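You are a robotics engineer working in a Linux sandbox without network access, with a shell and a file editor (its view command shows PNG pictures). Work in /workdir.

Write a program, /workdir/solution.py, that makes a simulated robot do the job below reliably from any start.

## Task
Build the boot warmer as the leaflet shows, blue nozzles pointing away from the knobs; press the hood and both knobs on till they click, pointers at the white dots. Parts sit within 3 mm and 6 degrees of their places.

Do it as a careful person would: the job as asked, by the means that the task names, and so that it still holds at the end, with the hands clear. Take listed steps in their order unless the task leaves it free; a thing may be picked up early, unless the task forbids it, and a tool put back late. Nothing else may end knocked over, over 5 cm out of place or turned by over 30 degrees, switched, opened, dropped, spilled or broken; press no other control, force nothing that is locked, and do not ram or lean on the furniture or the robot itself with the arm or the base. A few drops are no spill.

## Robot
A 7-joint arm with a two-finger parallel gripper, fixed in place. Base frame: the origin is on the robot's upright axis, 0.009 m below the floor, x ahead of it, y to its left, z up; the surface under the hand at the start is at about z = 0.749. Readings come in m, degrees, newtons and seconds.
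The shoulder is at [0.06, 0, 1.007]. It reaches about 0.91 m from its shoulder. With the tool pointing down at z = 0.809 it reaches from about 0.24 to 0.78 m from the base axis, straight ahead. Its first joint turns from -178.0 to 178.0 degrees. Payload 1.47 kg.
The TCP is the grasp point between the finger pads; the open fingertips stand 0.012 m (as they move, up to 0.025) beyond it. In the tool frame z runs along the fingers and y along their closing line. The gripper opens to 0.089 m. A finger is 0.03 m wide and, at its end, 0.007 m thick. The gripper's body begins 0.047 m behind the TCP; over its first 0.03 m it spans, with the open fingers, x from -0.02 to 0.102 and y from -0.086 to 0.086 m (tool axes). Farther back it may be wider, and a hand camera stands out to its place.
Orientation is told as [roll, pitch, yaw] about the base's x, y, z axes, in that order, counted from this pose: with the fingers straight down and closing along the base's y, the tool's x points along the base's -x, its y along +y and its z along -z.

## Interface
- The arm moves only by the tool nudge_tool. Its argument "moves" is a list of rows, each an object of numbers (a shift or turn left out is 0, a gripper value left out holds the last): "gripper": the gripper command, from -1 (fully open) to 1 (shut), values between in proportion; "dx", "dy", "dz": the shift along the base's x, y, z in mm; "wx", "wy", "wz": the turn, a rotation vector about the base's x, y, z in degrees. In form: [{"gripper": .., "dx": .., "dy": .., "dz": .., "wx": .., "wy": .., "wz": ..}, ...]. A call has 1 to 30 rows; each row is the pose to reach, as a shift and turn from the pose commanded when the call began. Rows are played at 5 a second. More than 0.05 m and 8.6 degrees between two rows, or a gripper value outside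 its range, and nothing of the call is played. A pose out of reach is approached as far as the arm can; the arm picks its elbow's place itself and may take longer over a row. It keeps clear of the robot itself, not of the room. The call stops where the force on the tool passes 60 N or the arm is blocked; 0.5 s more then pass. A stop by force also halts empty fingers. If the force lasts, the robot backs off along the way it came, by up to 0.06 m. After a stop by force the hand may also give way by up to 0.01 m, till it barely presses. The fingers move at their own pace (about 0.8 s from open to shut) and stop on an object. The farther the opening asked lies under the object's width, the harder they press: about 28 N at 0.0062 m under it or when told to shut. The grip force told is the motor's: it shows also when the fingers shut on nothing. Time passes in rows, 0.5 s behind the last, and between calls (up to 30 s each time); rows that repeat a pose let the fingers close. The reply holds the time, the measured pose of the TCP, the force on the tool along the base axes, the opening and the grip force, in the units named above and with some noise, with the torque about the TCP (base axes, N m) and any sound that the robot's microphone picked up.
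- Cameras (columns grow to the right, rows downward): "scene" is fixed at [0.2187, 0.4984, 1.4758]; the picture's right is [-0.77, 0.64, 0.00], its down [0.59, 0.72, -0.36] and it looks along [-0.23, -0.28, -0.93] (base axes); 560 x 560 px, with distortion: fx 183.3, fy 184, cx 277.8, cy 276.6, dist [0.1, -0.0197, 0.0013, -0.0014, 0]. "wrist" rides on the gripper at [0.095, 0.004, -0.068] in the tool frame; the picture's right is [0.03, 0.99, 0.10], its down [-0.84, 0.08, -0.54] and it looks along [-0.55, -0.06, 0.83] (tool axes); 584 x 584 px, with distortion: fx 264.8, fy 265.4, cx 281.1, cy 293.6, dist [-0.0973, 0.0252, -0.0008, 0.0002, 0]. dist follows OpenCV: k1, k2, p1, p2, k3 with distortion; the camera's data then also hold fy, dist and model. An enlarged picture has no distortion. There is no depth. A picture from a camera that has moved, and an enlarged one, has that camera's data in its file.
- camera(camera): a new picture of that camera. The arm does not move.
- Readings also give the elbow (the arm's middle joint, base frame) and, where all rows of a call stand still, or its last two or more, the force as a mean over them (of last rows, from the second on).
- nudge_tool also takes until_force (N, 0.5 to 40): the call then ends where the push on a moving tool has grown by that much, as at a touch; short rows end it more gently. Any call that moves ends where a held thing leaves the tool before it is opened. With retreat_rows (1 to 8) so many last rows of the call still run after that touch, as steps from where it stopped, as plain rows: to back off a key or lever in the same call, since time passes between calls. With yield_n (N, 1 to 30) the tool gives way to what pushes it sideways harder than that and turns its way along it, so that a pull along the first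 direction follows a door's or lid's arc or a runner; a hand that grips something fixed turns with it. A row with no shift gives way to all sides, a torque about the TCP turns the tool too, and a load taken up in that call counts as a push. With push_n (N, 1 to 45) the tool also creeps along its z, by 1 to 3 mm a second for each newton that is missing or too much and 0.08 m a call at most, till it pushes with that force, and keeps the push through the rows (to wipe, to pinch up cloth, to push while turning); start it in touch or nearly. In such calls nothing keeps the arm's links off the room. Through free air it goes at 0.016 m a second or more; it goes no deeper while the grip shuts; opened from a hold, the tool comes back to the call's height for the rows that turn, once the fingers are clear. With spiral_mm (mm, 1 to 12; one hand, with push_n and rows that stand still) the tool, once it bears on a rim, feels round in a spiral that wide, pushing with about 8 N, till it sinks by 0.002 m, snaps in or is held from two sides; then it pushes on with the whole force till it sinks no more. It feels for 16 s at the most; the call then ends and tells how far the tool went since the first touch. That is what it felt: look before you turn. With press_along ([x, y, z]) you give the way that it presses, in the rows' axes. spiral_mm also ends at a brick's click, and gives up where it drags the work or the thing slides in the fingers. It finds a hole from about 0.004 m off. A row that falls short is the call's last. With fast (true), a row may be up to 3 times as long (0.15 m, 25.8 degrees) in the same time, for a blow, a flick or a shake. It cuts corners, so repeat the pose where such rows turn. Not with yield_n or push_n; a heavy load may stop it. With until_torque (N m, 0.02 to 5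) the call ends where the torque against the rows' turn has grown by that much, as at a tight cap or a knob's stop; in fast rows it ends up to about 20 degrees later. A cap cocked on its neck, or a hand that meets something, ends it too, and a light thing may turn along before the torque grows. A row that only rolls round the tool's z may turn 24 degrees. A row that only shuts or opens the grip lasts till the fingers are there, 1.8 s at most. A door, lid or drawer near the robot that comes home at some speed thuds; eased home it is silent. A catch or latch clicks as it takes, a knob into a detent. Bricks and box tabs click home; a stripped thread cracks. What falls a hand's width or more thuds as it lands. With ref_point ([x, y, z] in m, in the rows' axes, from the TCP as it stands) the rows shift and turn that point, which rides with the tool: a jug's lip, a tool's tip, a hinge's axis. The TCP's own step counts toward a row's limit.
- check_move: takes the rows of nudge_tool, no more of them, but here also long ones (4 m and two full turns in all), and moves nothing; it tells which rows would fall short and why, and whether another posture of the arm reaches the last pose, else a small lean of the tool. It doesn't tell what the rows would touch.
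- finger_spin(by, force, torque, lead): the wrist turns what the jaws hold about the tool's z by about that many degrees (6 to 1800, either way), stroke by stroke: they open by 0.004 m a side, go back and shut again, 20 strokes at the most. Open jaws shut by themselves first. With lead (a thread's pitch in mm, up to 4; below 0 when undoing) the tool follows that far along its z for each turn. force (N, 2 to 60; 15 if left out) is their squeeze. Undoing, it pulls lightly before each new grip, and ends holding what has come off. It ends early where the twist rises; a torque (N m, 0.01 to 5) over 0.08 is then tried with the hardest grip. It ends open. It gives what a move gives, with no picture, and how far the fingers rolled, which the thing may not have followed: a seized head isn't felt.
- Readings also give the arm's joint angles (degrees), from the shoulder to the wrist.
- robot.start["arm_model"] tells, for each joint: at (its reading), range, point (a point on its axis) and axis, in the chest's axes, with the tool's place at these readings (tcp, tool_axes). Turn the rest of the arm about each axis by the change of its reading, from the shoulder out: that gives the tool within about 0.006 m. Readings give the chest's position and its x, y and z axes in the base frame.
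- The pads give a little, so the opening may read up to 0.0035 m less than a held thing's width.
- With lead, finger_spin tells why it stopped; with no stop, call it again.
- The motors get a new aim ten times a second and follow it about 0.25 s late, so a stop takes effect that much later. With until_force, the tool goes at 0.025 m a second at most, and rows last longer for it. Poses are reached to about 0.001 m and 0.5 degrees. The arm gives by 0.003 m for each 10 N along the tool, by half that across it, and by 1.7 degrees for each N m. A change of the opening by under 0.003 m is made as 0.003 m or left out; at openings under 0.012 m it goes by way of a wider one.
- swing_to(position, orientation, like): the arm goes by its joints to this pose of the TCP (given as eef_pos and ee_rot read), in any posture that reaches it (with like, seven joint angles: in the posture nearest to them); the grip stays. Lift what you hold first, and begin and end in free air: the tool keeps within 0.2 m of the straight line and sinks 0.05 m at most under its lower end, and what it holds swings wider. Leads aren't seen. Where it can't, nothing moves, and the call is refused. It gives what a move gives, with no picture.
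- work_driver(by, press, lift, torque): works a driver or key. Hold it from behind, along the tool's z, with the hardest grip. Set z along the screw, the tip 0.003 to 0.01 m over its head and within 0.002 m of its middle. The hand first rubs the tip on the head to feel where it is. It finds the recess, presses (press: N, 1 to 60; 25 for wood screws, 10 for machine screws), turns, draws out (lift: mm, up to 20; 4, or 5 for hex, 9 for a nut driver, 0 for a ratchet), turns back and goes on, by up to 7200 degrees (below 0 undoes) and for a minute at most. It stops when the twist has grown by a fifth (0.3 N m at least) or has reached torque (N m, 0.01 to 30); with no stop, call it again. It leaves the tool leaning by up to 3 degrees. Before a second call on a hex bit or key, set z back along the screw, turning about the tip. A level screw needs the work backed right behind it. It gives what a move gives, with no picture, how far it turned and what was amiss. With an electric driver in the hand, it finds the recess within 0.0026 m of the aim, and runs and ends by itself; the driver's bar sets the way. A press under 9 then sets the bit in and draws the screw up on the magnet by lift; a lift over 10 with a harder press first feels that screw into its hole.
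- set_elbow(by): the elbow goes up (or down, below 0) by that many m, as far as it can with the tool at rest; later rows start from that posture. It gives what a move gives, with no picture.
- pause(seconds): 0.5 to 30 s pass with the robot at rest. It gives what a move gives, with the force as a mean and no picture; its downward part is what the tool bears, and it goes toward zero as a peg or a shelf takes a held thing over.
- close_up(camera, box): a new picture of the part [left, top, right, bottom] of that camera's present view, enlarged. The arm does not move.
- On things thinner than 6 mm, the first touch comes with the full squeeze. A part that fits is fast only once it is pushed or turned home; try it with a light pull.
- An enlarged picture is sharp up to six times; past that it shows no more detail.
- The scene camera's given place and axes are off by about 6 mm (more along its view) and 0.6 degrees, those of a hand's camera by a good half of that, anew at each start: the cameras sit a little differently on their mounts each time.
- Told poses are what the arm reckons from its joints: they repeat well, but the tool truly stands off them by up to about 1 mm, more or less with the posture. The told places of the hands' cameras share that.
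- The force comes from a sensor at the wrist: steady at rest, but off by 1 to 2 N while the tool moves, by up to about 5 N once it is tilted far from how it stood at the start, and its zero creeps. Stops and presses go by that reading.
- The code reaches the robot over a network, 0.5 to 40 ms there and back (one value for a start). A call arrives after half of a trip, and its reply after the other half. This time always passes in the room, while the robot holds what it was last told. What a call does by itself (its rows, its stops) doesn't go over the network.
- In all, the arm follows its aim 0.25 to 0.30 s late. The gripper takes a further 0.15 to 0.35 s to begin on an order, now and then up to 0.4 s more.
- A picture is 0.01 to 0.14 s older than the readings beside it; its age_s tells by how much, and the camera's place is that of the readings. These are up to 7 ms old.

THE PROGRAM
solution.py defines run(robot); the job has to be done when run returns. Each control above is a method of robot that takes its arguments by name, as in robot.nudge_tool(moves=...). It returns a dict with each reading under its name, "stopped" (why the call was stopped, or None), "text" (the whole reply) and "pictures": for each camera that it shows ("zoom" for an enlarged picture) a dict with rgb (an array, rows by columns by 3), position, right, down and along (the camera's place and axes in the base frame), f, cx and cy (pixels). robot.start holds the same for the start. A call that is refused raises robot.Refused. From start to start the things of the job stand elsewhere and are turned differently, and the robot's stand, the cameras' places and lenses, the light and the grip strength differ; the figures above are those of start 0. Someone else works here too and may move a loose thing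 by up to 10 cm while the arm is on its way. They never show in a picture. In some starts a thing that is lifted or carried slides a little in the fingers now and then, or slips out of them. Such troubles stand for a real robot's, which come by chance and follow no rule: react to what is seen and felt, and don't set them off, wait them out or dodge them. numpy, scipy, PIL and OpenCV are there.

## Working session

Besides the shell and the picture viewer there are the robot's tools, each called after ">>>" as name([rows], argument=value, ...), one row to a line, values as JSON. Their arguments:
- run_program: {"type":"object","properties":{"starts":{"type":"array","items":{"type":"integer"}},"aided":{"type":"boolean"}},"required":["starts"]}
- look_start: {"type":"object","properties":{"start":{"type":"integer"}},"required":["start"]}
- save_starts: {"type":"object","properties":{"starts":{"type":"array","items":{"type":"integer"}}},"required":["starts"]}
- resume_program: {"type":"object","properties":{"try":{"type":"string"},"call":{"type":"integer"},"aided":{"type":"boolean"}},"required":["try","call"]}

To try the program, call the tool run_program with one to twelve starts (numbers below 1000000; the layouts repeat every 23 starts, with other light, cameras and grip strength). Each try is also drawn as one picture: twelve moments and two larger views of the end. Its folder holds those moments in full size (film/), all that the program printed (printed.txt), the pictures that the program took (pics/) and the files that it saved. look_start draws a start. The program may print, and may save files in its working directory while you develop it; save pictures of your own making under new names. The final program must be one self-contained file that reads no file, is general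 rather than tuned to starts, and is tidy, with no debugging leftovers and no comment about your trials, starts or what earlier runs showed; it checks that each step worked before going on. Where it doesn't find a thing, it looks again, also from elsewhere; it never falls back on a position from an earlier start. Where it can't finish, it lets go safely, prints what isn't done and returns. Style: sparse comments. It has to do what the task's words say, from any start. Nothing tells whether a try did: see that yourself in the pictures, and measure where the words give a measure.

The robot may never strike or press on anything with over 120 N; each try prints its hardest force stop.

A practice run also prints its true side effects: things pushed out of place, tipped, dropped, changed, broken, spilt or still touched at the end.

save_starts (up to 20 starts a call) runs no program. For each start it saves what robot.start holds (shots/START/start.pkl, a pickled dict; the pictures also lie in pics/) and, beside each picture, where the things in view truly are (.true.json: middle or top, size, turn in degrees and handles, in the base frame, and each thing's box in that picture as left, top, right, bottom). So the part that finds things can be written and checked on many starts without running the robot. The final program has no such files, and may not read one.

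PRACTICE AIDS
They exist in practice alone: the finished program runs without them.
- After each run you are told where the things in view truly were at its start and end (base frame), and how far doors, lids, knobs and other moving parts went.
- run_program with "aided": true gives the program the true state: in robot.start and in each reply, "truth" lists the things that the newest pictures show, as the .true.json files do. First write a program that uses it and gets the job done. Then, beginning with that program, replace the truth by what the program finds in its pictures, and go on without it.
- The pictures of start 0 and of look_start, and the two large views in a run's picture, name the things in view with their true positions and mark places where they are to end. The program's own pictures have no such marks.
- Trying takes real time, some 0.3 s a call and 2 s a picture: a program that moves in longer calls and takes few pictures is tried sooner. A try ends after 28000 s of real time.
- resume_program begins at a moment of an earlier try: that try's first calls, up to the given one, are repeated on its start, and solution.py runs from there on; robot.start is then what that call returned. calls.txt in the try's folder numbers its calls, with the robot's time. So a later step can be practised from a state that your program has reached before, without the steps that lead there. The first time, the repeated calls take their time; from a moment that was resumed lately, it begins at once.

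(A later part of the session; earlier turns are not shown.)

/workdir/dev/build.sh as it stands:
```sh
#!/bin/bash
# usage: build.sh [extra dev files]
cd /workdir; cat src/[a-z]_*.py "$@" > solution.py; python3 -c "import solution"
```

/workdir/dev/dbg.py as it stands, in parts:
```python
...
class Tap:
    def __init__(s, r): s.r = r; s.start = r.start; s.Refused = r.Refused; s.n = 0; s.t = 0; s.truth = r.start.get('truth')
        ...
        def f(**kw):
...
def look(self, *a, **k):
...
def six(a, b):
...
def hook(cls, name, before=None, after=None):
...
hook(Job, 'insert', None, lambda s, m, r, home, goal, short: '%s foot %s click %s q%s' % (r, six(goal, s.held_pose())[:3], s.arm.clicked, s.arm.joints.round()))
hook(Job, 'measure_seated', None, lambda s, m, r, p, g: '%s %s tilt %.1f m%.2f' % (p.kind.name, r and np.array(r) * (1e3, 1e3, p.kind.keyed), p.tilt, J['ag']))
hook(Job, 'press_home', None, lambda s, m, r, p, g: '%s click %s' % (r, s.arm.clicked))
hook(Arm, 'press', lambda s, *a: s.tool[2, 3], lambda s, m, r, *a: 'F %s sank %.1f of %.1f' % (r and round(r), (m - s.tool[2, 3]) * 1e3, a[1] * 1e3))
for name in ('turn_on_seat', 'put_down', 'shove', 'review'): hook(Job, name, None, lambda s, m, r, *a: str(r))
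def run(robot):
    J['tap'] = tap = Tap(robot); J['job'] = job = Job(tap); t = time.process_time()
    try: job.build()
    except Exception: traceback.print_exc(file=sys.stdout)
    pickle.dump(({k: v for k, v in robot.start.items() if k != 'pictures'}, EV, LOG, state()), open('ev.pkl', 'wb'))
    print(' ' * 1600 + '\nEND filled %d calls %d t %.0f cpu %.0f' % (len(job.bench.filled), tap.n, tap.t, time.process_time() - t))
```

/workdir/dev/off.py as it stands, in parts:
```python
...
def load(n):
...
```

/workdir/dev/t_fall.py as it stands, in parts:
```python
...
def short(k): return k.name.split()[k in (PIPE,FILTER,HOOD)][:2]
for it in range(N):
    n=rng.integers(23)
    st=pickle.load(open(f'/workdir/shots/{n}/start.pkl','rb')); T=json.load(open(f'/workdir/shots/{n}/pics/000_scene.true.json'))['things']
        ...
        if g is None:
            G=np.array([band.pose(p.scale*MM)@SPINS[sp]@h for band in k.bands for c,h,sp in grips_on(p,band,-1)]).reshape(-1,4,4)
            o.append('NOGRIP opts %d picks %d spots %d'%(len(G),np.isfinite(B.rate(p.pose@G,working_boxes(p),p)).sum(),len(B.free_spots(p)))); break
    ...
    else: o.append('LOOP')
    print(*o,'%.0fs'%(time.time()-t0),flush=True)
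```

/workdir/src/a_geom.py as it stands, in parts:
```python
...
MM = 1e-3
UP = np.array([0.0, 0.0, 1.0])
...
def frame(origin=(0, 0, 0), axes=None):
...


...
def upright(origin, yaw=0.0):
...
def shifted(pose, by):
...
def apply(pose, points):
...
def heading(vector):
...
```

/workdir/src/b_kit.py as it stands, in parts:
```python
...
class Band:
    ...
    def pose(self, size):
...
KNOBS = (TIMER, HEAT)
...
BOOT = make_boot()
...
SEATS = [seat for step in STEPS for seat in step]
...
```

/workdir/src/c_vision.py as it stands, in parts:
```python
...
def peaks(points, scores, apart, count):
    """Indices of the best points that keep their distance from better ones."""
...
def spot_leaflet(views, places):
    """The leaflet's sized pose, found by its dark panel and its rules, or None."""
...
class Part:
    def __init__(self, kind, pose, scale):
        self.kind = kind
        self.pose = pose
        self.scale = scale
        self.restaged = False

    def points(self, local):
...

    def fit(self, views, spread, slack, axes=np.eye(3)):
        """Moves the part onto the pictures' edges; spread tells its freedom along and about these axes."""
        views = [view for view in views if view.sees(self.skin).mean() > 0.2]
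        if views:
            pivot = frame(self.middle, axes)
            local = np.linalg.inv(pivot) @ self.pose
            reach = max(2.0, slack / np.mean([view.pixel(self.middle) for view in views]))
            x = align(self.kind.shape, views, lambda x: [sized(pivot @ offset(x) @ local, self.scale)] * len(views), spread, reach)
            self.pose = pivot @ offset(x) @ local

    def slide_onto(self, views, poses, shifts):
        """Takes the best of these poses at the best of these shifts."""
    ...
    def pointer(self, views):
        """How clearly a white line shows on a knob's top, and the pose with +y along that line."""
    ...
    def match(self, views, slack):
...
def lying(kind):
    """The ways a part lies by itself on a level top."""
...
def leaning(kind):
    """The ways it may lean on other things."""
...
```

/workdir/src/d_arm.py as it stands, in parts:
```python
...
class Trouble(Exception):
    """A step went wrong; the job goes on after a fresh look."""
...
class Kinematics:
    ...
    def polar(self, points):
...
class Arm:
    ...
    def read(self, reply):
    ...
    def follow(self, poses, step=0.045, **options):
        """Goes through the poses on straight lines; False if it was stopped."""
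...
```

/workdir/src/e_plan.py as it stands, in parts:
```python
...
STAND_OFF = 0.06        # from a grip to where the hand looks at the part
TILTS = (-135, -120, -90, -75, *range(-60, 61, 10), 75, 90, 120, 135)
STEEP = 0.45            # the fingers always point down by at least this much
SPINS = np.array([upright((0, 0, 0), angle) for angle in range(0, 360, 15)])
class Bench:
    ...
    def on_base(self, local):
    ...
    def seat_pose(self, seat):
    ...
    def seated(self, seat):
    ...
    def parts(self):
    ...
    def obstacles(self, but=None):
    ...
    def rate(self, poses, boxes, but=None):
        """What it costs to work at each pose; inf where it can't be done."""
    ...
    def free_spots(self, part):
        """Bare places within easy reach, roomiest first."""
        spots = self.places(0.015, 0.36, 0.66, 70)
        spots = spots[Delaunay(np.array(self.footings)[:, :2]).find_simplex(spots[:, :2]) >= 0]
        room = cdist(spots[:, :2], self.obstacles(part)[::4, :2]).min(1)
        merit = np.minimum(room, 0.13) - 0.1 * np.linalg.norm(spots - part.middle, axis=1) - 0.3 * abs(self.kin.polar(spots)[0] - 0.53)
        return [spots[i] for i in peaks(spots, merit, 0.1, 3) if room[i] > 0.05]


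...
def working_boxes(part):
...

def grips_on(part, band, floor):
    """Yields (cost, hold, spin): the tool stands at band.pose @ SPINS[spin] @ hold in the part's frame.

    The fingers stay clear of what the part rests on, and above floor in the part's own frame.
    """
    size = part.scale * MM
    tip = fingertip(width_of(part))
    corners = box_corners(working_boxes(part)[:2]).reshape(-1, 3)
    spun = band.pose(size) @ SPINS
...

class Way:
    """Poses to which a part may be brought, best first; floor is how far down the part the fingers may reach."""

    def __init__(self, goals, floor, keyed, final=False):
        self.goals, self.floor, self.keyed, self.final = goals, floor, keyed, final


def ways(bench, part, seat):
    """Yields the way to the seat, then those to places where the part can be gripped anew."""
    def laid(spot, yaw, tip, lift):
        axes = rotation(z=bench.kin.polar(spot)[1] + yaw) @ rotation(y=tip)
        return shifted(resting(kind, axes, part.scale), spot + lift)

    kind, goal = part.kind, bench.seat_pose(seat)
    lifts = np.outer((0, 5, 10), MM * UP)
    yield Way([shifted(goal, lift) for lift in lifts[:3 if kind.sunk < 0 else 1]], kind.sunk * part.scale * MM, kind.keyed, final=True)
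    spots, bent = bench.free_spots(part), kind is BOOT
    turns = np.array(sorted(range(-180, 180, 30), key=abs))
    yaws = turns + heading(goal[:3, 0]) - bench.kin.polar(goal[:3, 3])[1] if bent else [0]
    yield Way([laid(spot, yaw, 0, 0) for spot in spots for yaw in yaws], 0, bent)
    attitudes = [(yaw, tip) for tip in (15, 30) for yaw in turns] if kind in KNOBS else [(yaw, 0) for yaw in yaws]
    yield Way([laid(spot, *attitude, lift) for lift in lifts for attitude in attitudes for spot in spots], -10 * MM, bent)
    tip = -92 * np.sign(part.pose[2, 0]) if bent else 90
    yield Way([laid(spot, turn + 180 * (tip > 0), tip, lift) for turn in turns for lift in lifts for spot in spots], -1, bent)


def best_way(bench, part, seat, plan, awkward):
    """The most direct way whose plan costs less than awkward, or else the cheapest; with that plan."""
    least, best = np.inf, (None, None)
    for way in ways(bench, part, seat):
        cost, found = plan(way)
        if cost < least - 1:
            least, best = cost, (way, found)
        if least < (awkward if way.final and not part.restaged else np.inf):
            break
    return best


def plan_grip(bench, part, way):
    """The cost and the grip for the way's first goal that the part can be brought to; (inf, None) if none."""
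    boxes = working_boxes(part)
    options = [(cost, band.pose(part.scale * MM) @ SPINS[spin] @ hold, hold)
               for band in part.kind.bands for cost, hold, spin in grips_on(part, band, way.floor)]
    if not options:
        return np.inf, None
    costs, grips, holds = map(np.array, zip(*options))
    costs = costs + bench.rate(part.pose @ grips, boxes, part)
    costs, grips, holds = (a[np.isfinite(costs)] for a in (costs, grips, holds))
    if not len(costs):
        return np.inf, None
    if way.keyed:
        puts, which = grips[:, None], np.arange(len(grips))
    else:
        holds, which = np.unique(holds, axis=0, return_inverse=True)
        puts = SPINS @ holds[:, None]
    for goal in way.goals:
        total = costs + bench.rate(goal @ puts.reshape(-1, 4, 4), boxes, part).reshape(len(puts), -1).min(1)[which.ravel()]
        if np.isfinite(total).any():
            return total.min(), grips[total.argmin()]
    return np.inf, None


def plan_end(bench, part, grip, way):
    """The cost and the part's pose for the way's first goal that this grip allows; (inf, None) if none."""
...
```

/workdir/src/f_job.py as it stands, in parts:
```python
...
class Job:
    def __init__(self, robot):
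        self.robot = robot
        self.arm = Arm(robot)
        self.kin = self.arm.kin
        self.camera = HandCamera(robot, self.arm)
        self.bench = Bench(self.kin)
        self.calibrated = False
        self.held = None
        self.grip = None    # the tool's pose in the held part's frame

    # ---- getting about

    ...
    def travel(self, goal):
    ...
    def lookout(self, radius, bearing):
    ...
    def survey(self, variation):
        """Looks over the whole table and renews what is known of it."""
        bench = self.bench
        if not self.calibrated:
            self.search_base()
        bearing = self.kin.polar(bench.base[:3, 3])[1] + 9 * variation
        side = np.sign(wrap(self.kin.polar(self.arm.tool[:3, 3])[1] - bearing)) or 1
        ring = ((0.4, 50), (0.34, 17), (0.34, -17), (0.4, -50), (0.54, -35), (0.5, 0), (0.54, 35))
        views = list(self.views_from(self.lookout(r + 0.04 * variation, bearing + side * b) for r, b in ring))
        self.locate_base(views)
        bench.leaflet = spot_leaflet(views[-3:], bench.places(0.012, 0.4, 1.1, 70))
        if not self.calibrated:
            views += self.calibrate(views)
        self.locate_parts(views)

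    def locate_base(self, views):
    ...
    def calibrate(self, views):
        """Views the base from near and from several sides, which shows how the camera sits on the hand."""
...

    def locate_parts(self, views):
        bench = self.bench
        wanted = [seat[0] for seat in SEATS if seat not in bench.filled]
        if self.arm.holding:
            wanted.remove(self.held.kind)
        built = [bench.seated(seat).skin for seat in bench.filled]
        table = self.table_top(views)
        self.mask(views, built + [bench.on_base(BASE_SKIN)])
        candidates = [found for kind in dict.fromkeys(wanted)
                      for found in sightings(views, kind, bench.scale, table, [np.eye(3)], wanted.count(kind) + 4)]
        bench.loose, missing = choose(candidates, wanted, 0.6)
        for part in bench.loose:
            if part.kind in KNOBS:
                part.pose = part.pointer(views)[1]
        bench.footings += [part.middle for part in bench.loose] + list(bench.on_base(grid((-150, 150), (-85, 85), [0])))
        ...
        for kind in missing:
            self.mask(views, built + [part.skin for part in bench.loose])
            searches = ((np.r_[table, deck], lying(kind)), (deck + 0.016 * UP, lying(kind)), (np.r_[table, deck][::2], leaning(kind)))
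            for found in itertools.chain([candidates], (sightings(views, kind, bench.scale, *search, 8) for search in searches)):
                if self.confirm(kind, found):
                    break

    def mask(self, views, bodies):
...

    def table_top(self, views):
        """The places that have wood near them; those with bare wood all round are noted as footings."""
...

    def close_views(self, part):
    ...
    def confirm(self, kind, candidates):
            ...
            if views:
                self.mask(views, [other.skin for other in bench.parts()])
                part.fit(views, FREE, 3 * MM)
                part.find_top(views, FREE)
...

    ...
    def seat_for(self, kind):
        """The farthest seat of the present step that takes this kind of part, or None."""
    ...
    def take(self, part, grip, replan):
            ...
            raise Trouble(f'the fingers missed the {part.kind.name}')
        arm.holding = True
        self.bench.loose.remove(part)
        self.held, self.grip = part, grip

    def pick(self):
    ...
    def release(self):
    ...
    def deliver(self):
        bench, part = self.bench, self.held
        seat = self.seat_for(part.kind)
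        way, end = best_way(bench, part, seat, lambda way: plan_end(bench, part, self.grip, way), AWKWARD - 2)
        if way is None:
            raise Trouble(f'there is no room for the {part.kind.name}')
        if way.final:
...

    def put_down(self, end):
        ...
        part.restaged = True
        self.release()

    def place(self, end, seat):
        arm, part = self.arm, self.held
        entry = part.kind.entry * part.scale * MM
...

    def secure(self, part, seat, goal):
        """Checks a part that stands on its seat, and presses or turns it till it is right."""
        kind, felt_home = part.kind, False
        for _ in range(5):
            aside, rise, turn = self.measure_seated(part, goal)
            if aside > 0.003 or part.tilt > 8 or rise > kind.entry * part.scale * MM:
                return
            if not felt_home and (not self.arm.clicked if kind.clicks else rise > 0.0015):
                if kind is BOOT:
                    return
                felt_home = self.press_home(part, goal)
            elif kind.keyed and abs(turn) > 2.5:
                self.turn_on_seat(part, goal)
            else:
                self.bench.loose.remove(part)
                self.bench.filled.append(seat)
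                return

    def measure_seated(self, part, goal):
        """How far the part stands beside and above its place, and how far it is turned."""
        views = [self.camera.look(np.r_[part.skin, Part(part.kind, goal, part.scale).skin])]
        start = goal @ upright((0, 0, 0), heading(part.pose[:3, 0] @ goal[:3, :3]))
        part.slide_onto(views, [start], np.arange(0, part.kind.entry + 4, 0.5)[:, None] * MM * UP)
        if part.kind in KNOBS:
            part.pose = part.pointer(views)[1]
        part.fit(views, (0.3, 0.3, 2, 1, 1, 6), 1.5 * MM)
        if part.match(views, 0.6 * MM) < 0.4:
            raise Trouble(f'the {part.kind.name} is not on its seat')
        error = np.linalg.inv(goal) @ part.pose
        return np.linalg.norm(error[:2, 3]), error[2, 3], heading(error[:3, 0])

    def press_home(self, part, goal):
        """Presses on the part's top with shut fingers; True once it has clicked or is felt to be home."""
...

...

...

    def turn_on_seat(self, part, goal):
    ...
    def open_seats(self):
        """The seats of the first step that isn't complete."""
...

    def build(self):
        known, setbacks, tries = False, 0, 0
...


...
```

```bash
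cd /workdir && python3 - <<'E'
p='src/e_plan.py'; s=open(p).read()
old=s[s.index("    tip = -92 * np.sign"):s.index("def best_way(")]
s=s.replace(old,'''    for tip in ([-92 * np.sign(part.pose[2, 0])] if bent else [90, 180]):
        places = [(spot, turn, tip) for spot in spots for turn in (turns if tip < 180 else [0])]
        sample = Part(kind, laid(*places[0], 0), part.scale)
        grips = np.array([grip for _, grip, _ in grips_on(sample, min(kind.sunk, 0) * MM if tip < 180 else -1)])
        grips = grips[(sample.pose @ grips)[:, 2, 2] > -0.9]
        grips = grips[::len(grips) // 30 + 1]
        costs = np.array([bench.rate(laid(*place, 0) @ grips, working_boxes(part), part).min() for place in places])
        yield Way([laid(*places[i], lift) for i in np.argsort(costs) if costs[i] < np.inf for lift in lifts], -1, bent)


''')
s=s.replace('''    spots, bent = bench.free_spots(part), kind is BOOT
''','''    spots, bent = bench.free_spots(part), kind is BOOT
    if not spots:
        return
''')
s=s.replace("TILTS = (-135, -120, -90, -75, *range(-60, 61, 10), 75, 90, 120, 135)","TILTS = (*range(-165, -60, 15), *range(-60, 61, 10), *range(75, 181, 15))")
s=s.replace("def grips_on(part, band, floor):","def holds_on(part, band, floor):")
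s=s.replace('''class Way:''','''def grips_on(part, floor):
    """Each grip's cost, the tool's pose in the part's frame, and that pose without its spin."""
    return [(cost, band.pose(part.scale * MM) @ SPINS[spin] @ hold, hold)
            for band in part.kind.bands for cost, hold, spin in holds_on(part, band, floor)]


class Way:''')
s=s.replace('''    options = [(cost, band.pose(part.scale * MM) @ SPINS[spin] @ hold, hold)
               for band in part.kind.bands for cost, hold, spin in grips_on(part, band, way.floor)]
''','''    options = grips_on(part, way.floor)
''')
s=s.replace("min(kind.sunk, 0) * MM if tip < 180 else -1","-10 * MM if tip < 180 else -1")
s=s.replace('''        merit = np.minimum(room, 0.13) - 0.1 * np.linalg.norm(spots - part.middle, axis=1) - 0.3 * abs(self.kin.polar(spots)[0] - 0.53)
        return [spots[i] for i in peaks(spots, merit, 0.1, 3) if room[i] > 0.05]''','''        spots, room = spots[room > 0.05], room[room > 0.05]
        merit = np.minimum(room, 0.13) - 0.05 * np.linalg.norm(spots - part.middle, axis=1) - 0.3 * abs(self.kin.polar(spots)[0] - 0.55)
        return [spots[i] for i in peaks(spots, merit, 0.1, 4)]''')
s=s.replace("spots = self.places(0.015, 0.36, 0.66, 70)","spots = self.places(0.015, 0.36, 0.7, 70)")
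open(p,'w').write(s)
p='dev/t_fall.py'; s=open(p).read()
s=s.replace("[band.pose(p.scale*MM)@SPINS[sp]@h for band in k.bands for c,h,sp in grips_on(p,band,-1)]","[g for _,g,_ in grips_on(p,-1)]")
s=s.replace("    print(*o,","""    if 'NO' in o[-1] or 'LOOP' in o[-1]:
        im=np.zeros((240,330,3),np.uint8)
        for pts,col in ((B.obstacles(p),None),(p.skin,(0,0,255))):
            L=apply(np.linalg.inv(B.base),pts); L=L[np.argsort(L[:,2])]; ok=(abs(L[:,0])<.41)&(abs(L[:,1])<.29); L=L[ok]
            im[(120-L[:,1]*400).astype(int),(165+L[:,0]*400).astype(int)]=col or np.clip(90+L[:,2:]*1500,0,255)
        cv2.putText(im,' '.join(o[0].split()[:3]),(3,14),0,.5,(0,255,255),1); IMS.append(im); pickle.dump(IMS,open(f'/tmp/ims{sys.argv[1]}.pkl','wb'))
    print(*o,""").replace("for it in range(N):","IMS=[]\nfor it in range(N):")
open(p,'w').write(s)
E
cat > /tmp/m.py <<'E'
import pickle,sys,cv2,numpy as np
I=sum((pickle.load(open(f'/tmp/ims{a}.pkl','rb')) for a in sys.argv[1:]),[])[:16]
while len(I)%4: I.append(I[0]*0)
cv2.imwrite('/workdir/v/a.png',np.vstack([np.hstack(I[i:i+4]) for i in range(0,len(I),4)]))
E
(python3 dev/t_fall.py 3 16 ti he > /tmp/o1 & python3 dev/t_fall.py 5 40 fi ho sc pi gl > /tmp/o2; wait; grep -h 'NO\|LOOP' /tmp/o1 /tmp/o2); python3 /tmp/m.py 3 5
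```

```text
L21 he4 tilt90 r0.68 b28 ax-28 gap38: NOGRIP opts 44 picks 0 spots 4 2s
L0 ti3 tilt180 r0.62 b79 ax75 gap3: NOGRIP opts 336 picks 0 spots 4 4s
L13 he4 tilt180 r0.56 b71 ax102 gap17: [0/0.8>lie0/0.8+0] [0/0.8>lie0/0.8+0] [0/0.8>lie0/0.8+0] [0/0.8>lie0/0.8+0] [0/0.8>lie0/0.8+0] LOOP 33s
L16 ti3 tilt90 r0.57 b-17 ax157 gap4: NOGRIP opts 51 picks 0 spots 4 2s
L19 ti3 tilt180 r0.48 b29 ax95 gap7: NOGRIP opts 432 picks 0 spots 4 4s
L15 pi12 tilt90 r0.43 b54 ax102 gap5: NOGRIP opts 84 picks 0 spots 4 5s
L16 pi11 tilt90 r0.63 b-7 ax-171 gap30: NOGRIP opts 78 picks 0 spots 4 4s
L21 pi5 tilt90 r0.54 b33 ax-172 gap5: NOGRIP opts 82 picks 0 spots 4 5s
L9 gl10 tilt96 r0.47 b67 ax177 gap15: NOGRIP opts 96 picks 0 spots 4 3s
L22 pi5 tilt90 r0.51 b63 ax132 gap3: NOGRIP opts 76 picks 0 spots 4 5s
L21 ho1 tilt180 r0.49 b44 ax22 gap8: NOGRIP opts 432 picks 0 spots 4 5s
```

View /workdir/v/a.png

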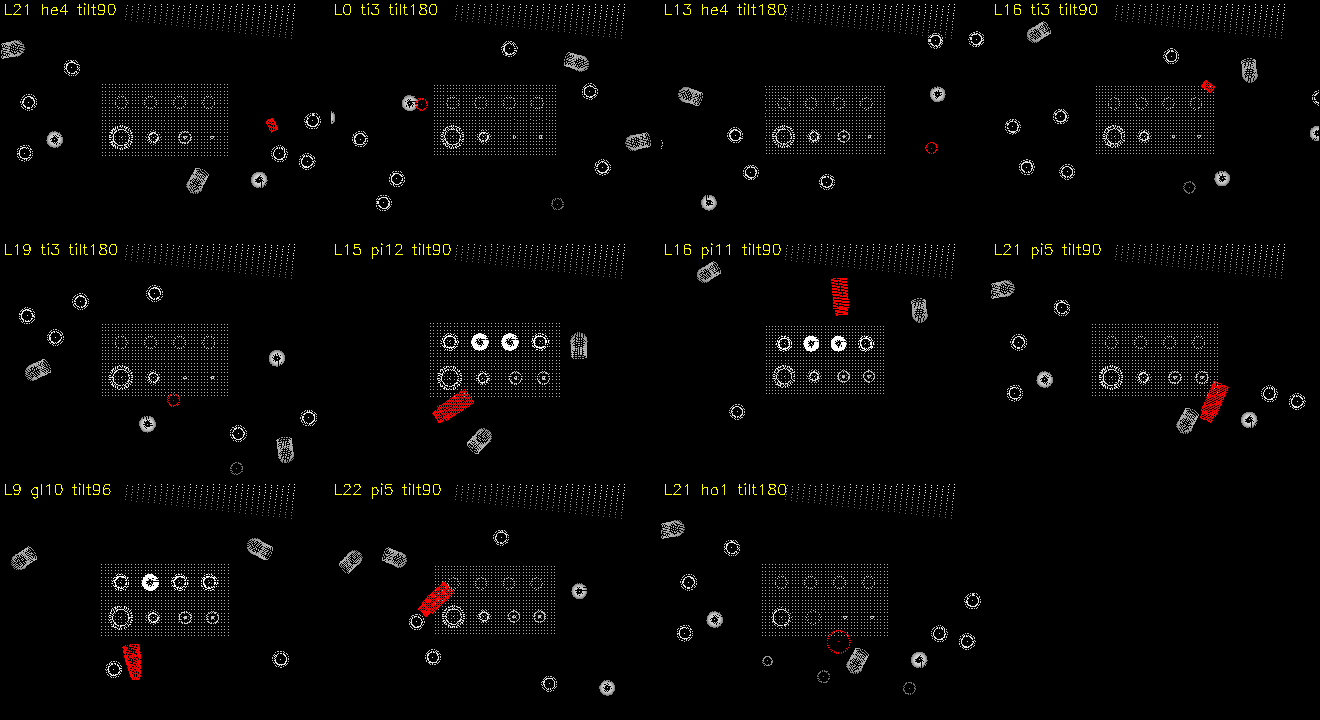

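```bash
cd /workdir && python3 - <<'E'
p='src/c_vision.py'; s=open(p).read()
s=s.replace("        self.restaged = False\n","        self.handled = False\n        self.restaged = False\n")
s=s.replace('''    def fit(self, views, spread, slack, axes=np.eye(3)):''','''    def error(self, goal):
        """How far the part stands beside and above the goal, and how far it is turned where that matters."""
        error = np.linalg.inv(goal) @ self.pose
        return np.linalg.norm(error[:2, 3]), error[2, 3], heading(error[:3, 0]) * self.kind.keyed

    def stands_on(self, goal):
        aside, rise, _ = self.error(goal)
        return aside < 0.003 and self.tilt < 8 and abs(rise) < self.kind.entry * self.scale * MM

    def fit(self, views, spread, slack, axes=np.eye(3)):''')
open(p,'w').write(s)

p='src/f_job.py'; s=open(p).read()
s=s.replace('''        self.grip = None    # the tool's pose in the held part's frame
''','''        self.grip = None        # the tool's pose in the held part's frame
        self.pressed = set()    # seats whose parts were heard or felt to go home
''')
s=s.replace('''        bench.leaflet = spot_leaflet(views[-3:], bench.places(0.012, 0.4, 1.1, 70))
        if not self.calibrated:
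            views += self.calibrate(views)
        self.locate_parts(views)
''','''        for some in (views[-3:], views[:-3]):
            leaflet = spot_leaflet(some, bench.places(0.012, 0.4, 1.1, 70))
            if leaflet is not None:
                bench.leaflet = leaflet
                break
        if not self.calibrated:
            views += self.calibrate(views)
        self.review(views)
        self.locate_parts(views)
''')
s=s.replace('''    def locate_parts(self, views):
''','''    def review(self, views):
        """Opens each seat again whose part is no longer as it should be."""
        bench, sound = self.bench, set()
        for seat in bench.filled[::-1]:
            column = seat[1][:2]
            if column in sound or self.in_place(seat, views) or self.in_place(seat, self.close_views(bench.seated(seat))):
                sound.add(column)
            else:
                bench.filled.remove(seat)

    def in_place(self, seat, views):
        bench = self.bench
        part = bench.seated(seat)
        self.mask_before(views, part, [bench.seated(other) for other in bench.filled if other[1][:2] != seat[1][:2]])
        if part.kind in KNOBS:
            part.pose = part.pointer(views)[1]
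        part.fit(views, (1, 1, 1, 0.3, 0.3, 6), 2 * MM)
        return part.match(views, MM) > 0.45 and abs(part.error(bench.seat_pose(seat))[2]) < 4.5

    def locate_parts(self, views):
''')
s=s.replace('''            searches = ((np.r_[table, deck], lying(kind)), (deck + 0.016 * UP, lying(kind)), (np.r_[table, deck][::2], leaning(kind)))
''','''            seats = bench.on_base([seat[1] + rise * UP for seat in SEATS if seat[0] is kind and seat not in bench.filled
                                   for rise in range(0, kind.entry + 3, 3)])
            searches = ((np.r_[table, deck, seats], lying(kind)), (deck + 0.016 * UP, lying(kind)),
                        (np.r_[table, deck][::2], leaning(kind)))
''')
s=s.replace('''    def table_top(self, views):''','''    def mask_before(self, views, part, others):
        for view in views:
            far = np.linalg.norm(part.middle - view.eye)
            self.mask([view], [other.skin for other in others if np.linalg.norm(other.middle - view.eye) < far])

    def table_top(self, views):''')
s=s.replace("                self.mask(views, [other.skin for other in bench.parts()])\n","                self.mask_before(views, part, bench.parts())\n")
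s=s.replace("        arm.holding = True\n","        arm.holding = part.handled = True\n")
s=s.replace('''            self.release()
            self.secure(part, seat, goal)
''','''            self.release()
            self.pressed = self.pressed | {seat} if arm.clicked else self.pressed - {seat}
            self.secure(part, seat, goal)
''')
old=s[s.index("    def secure("):s.index("    def press_home(")]
s=s.replace(old,'''    def secure(self, part, seat, goal):
        """Checks a part that stands on its seat, and presses or turns it till it is right."""
        for _ in range(5):
            self.measure_seated(part, goal)
            _, rise, turn = part.error(goal)
            proud = seat not in self.pressed and (part.kind.clicks or rise > 0.0015)
            if not part.stands_on(goal) or (proud and part.kind is BOOT):
                return
            if proud:
                if self.press_home(part, goal):
                    self.pressed.add(seat)
            elif abs(turn) > 2.5:
                self.turn_on_seat(part, goal)
            else:
                self.bench.loose.remove(part)
                self.bench.filled.append(seat)
                return

    def measure_seated(self, part, goal):
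        views = [self.camera.look(np.r_[part.skin, Part(part.kind, goal, part.scale).skin])]
        start = goal @ upright((0, 0, 0), heading(part.pose[:3, 0] @ goal[:3, :3]))
        part.slide_onto(views, [start], np.arange(0, part.kind.entry + 4, 0.5)[:, None] * MM * UP)
        if part.kind in KNOBS:
            part.pose = part.pointer(views)[1]
        part.fit(views, (0.3, 0.3, 2, 1, 1, 6), 1.5 * MM)
        if part.match(views, 0.6 * MM) < 0.4:
            raise Trouble(f'the {part.kind.name} is not on its seat')

''')
old=s[s.index("    def build(self):"):]
s=s.replace(old,'''    def advance(self):
        """Takes one part a step further."""
        if not self.arm.holding:
            for seat, part in itertools.product(self.open_seats(), self.bench.loose):
                goal = self.bench.seat_pose(seat)
                if part.kind is seat[0] and part.stands_on(goal) and not part.handled and self.close_views(part):
                    part.handled = True
                    return self.secure(part, seat, goal)
            self.pick()
        self.deliver()

    def build(self):
        """Works till a survey finds every seat filled, or till nothing is gained any more."""
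        known, best, setbacks, tries = False, 0, 0, 0
        while setbacks < 8 and tries < 18:
            try:
                if not known or not self.open_seats():
                    self.survey((0, 0, 1, -1)[setbacks % 4])
                    known = True
                    if not self.open_seats():
                        return
                self.advance()
            except (Trouble, self.robot.Refused) as trouble:
                print(f'Looking again: {trouble}.')
                known, setbacks = False, setbacks + 1
            tries += 1
            if len(self.bench.filled) > best:
                best, setbacks, tries = len(self.bench.filled), 0, 0

    def let_go(self):
        """Sets the held part down on a bare place, or else on what is under it."""
        bench, part = self.bench, self.held
        for way in ways(bench, part, next(seat for seat in SEATS if seat[0] is part.kind)):
            end = None if way.final else plan_end(bench, part, self.grip, way)[1]
            if end is not None:
                return self.put_down(end)
        self.arm.follow([shifted(self.arm.tool, (bench.level - self.arm.tool[2, 3]) * UP)], 0.005, until_force=4)
        self.release()

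    def withdraw(self):
        for radius in (0.4, 0.34, 0.46):
            try:
                if self.arm.holding:
                    self.let_go()
                return self.travel(self.lookout(radius, self.kin.polar(self.arm.tool[:3, 3])[1]))
            except (Trouble, self.robot.Refused) as trouble:
                print(f'While withdrawing: {trouble}.')


def run(robot):
    job = Job(robot)
    try:
        job.build()
    finally:
        job.withdraw()
    left = [seat[0].name for seat in SEATS if seat not in job.bench.filled]
    print(f'Not fitted: {", ".join(left)}.' if left else 'The boot warmer is built.')
''')
s=s.replace('''        seat = self.seat_for(part.kind)
        way, end =''','''        seat = self.seat_for(part.kind)
        if seat is None:
            return self.let_go()
        way, end =''')
open(p,'w').write(s)

p='dev/dbg.py'; s=open(p).read()
s=s.replace("r and np.array(r) * (1e3, 1e3, p.kind.keyed)","np.array(p.error(g)) * (1e3, 1e3, 1)")
s=s.replace("for name in ('turn_on_seat', 'put_down', 'shove', 'review'): hook(Job, name, None, lambda s, m, r, *a: str(r))","""for name in ('turn_on_seat', 'shove', 'let_go', 'make_room'): hook(Job, name, None, lambda s, m, r, *a: str(r))
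hook(Job, 'put_down', None, lambda s, m, r, e: 'at %s tilt %.0f' % (s.held.middle * 1e3, s.held.tilt))
_er = Part.error
def er(p, g): J['er'] = _er(p, g); return J['er']
Part.error = er
hook(Job, 'in_place', None, lambda s, m, r, seat, v: J.setdefault('rv', []).append('%s%s%.2f/%.0f' % (seat[0].name[:2], '' if r else '!', J['ag'], J['er'][2])))
hook(Job, 'review', None, lambda s, m, r, v: ' '.join(J.pop('rv', [])) or None)""")
s=s.replace("    try: job.build()\n    except Exception: traceback.print_exc(file=sys.stdout)\n","    for f in (job.build, job.withdraw):\n        try: f()\n        except Exception: traceback.print_exc(file=sys.stdout)\n")
open(p,'w').write(s)
E
dev/build.sh dev/dbg.py; ls runs/014_start46
```

```text
calls.txt
ev.pkl
film
film.png
pics
printed.txt
solution.py
```

```bash
cd /workdir && python3 - <<'E'
import json
T=json.load(open('shots/0/pics/000_scene.true.json')); print(T.keys(), T['things'][0], T['things'][1])
p='dev/dbg.py'; s=open(p).read()
old=s[s.index("    print(' ' * 1600"):]
s=s.replace(old,'''    try: v = verdict(job)
    except Exception as e: v = 'no verdict %r' % e
    print(' ' * 2000 + '\\nEND filled %d calls %d t %.0f cpu %.0f | %s | %s' % (len(job.bench.filled), tap.n, tap.t, time.process_time() - t, v, '; '.join(J['tr'])[:300]))
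def ti(self, *a): J.setdefault('tr', []).append(str(a[0]).replace('the ', '')[:34]); Exception.__init__(self, *a)
Trouble.__init__ = ti
def verdict(job):
    J.setdefault('tr', [])
    if not J['tap'].truth: return ''
    T = [x for e in EV[-7:] for x in e[3]]; b = [x for x in T if x['name'] == 'blower base'][-1]; s = b['size'][0] / .3
    def tpose(x):
        P = upright(np.r_[x['centre'][:2], x['foot_top_z'][0]], x['yaw']); return P @ frame((0, -.0114 * s, 0)) if x['name'] == 'boot nozzle' else P
    out = []; worst = np.zeros(3)
    for k, place in SEATS:
        g = tpose(b) @ frame(np.array(place) * s * MM); c = [six(g, tpose(x)) for x in T if x['name'] == k.name]
        if not c: out.append(k.name + ' unseen'); continue
        e = min(c, key=lambda e: np.linalg.norm(e[:3])); e = np.array([np.hypot(*e[:2]), e[2], e[5] * k.keyed]); worst = np.maximum(worst, abs(e))
        if (abs(e) > (1.6, 1.3, 3)).any(): out.append('%s %s' % (k.name, e))
    return 'worst %s %s' % (worst, ' '.join(out))
''')
open(p,'w').write(s)
E
dev/build.sh dev/dbg.py
```

```text
dict_keys(['time_s', 'things']) {'name': 'blower base', 'centre': [0.301, 0.466, 0.786], 'size': [0.303, 0.171, 0.075], 'yaw': -38.0, 'tilt': 0, 'foot_top_z': [0.749, 0.824], 'box': [200, 330, 297, 391]} {'name': 'air pipe', 'centre': [-0.046, 0.474, 0.796], 'size': [0.038, 0.038, 0.094], 'yaw': 134.0, 'tilt': 0, 'foot_top_z': [0.749, 0.843], 'box': [317, 289, 332, 304]}
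```

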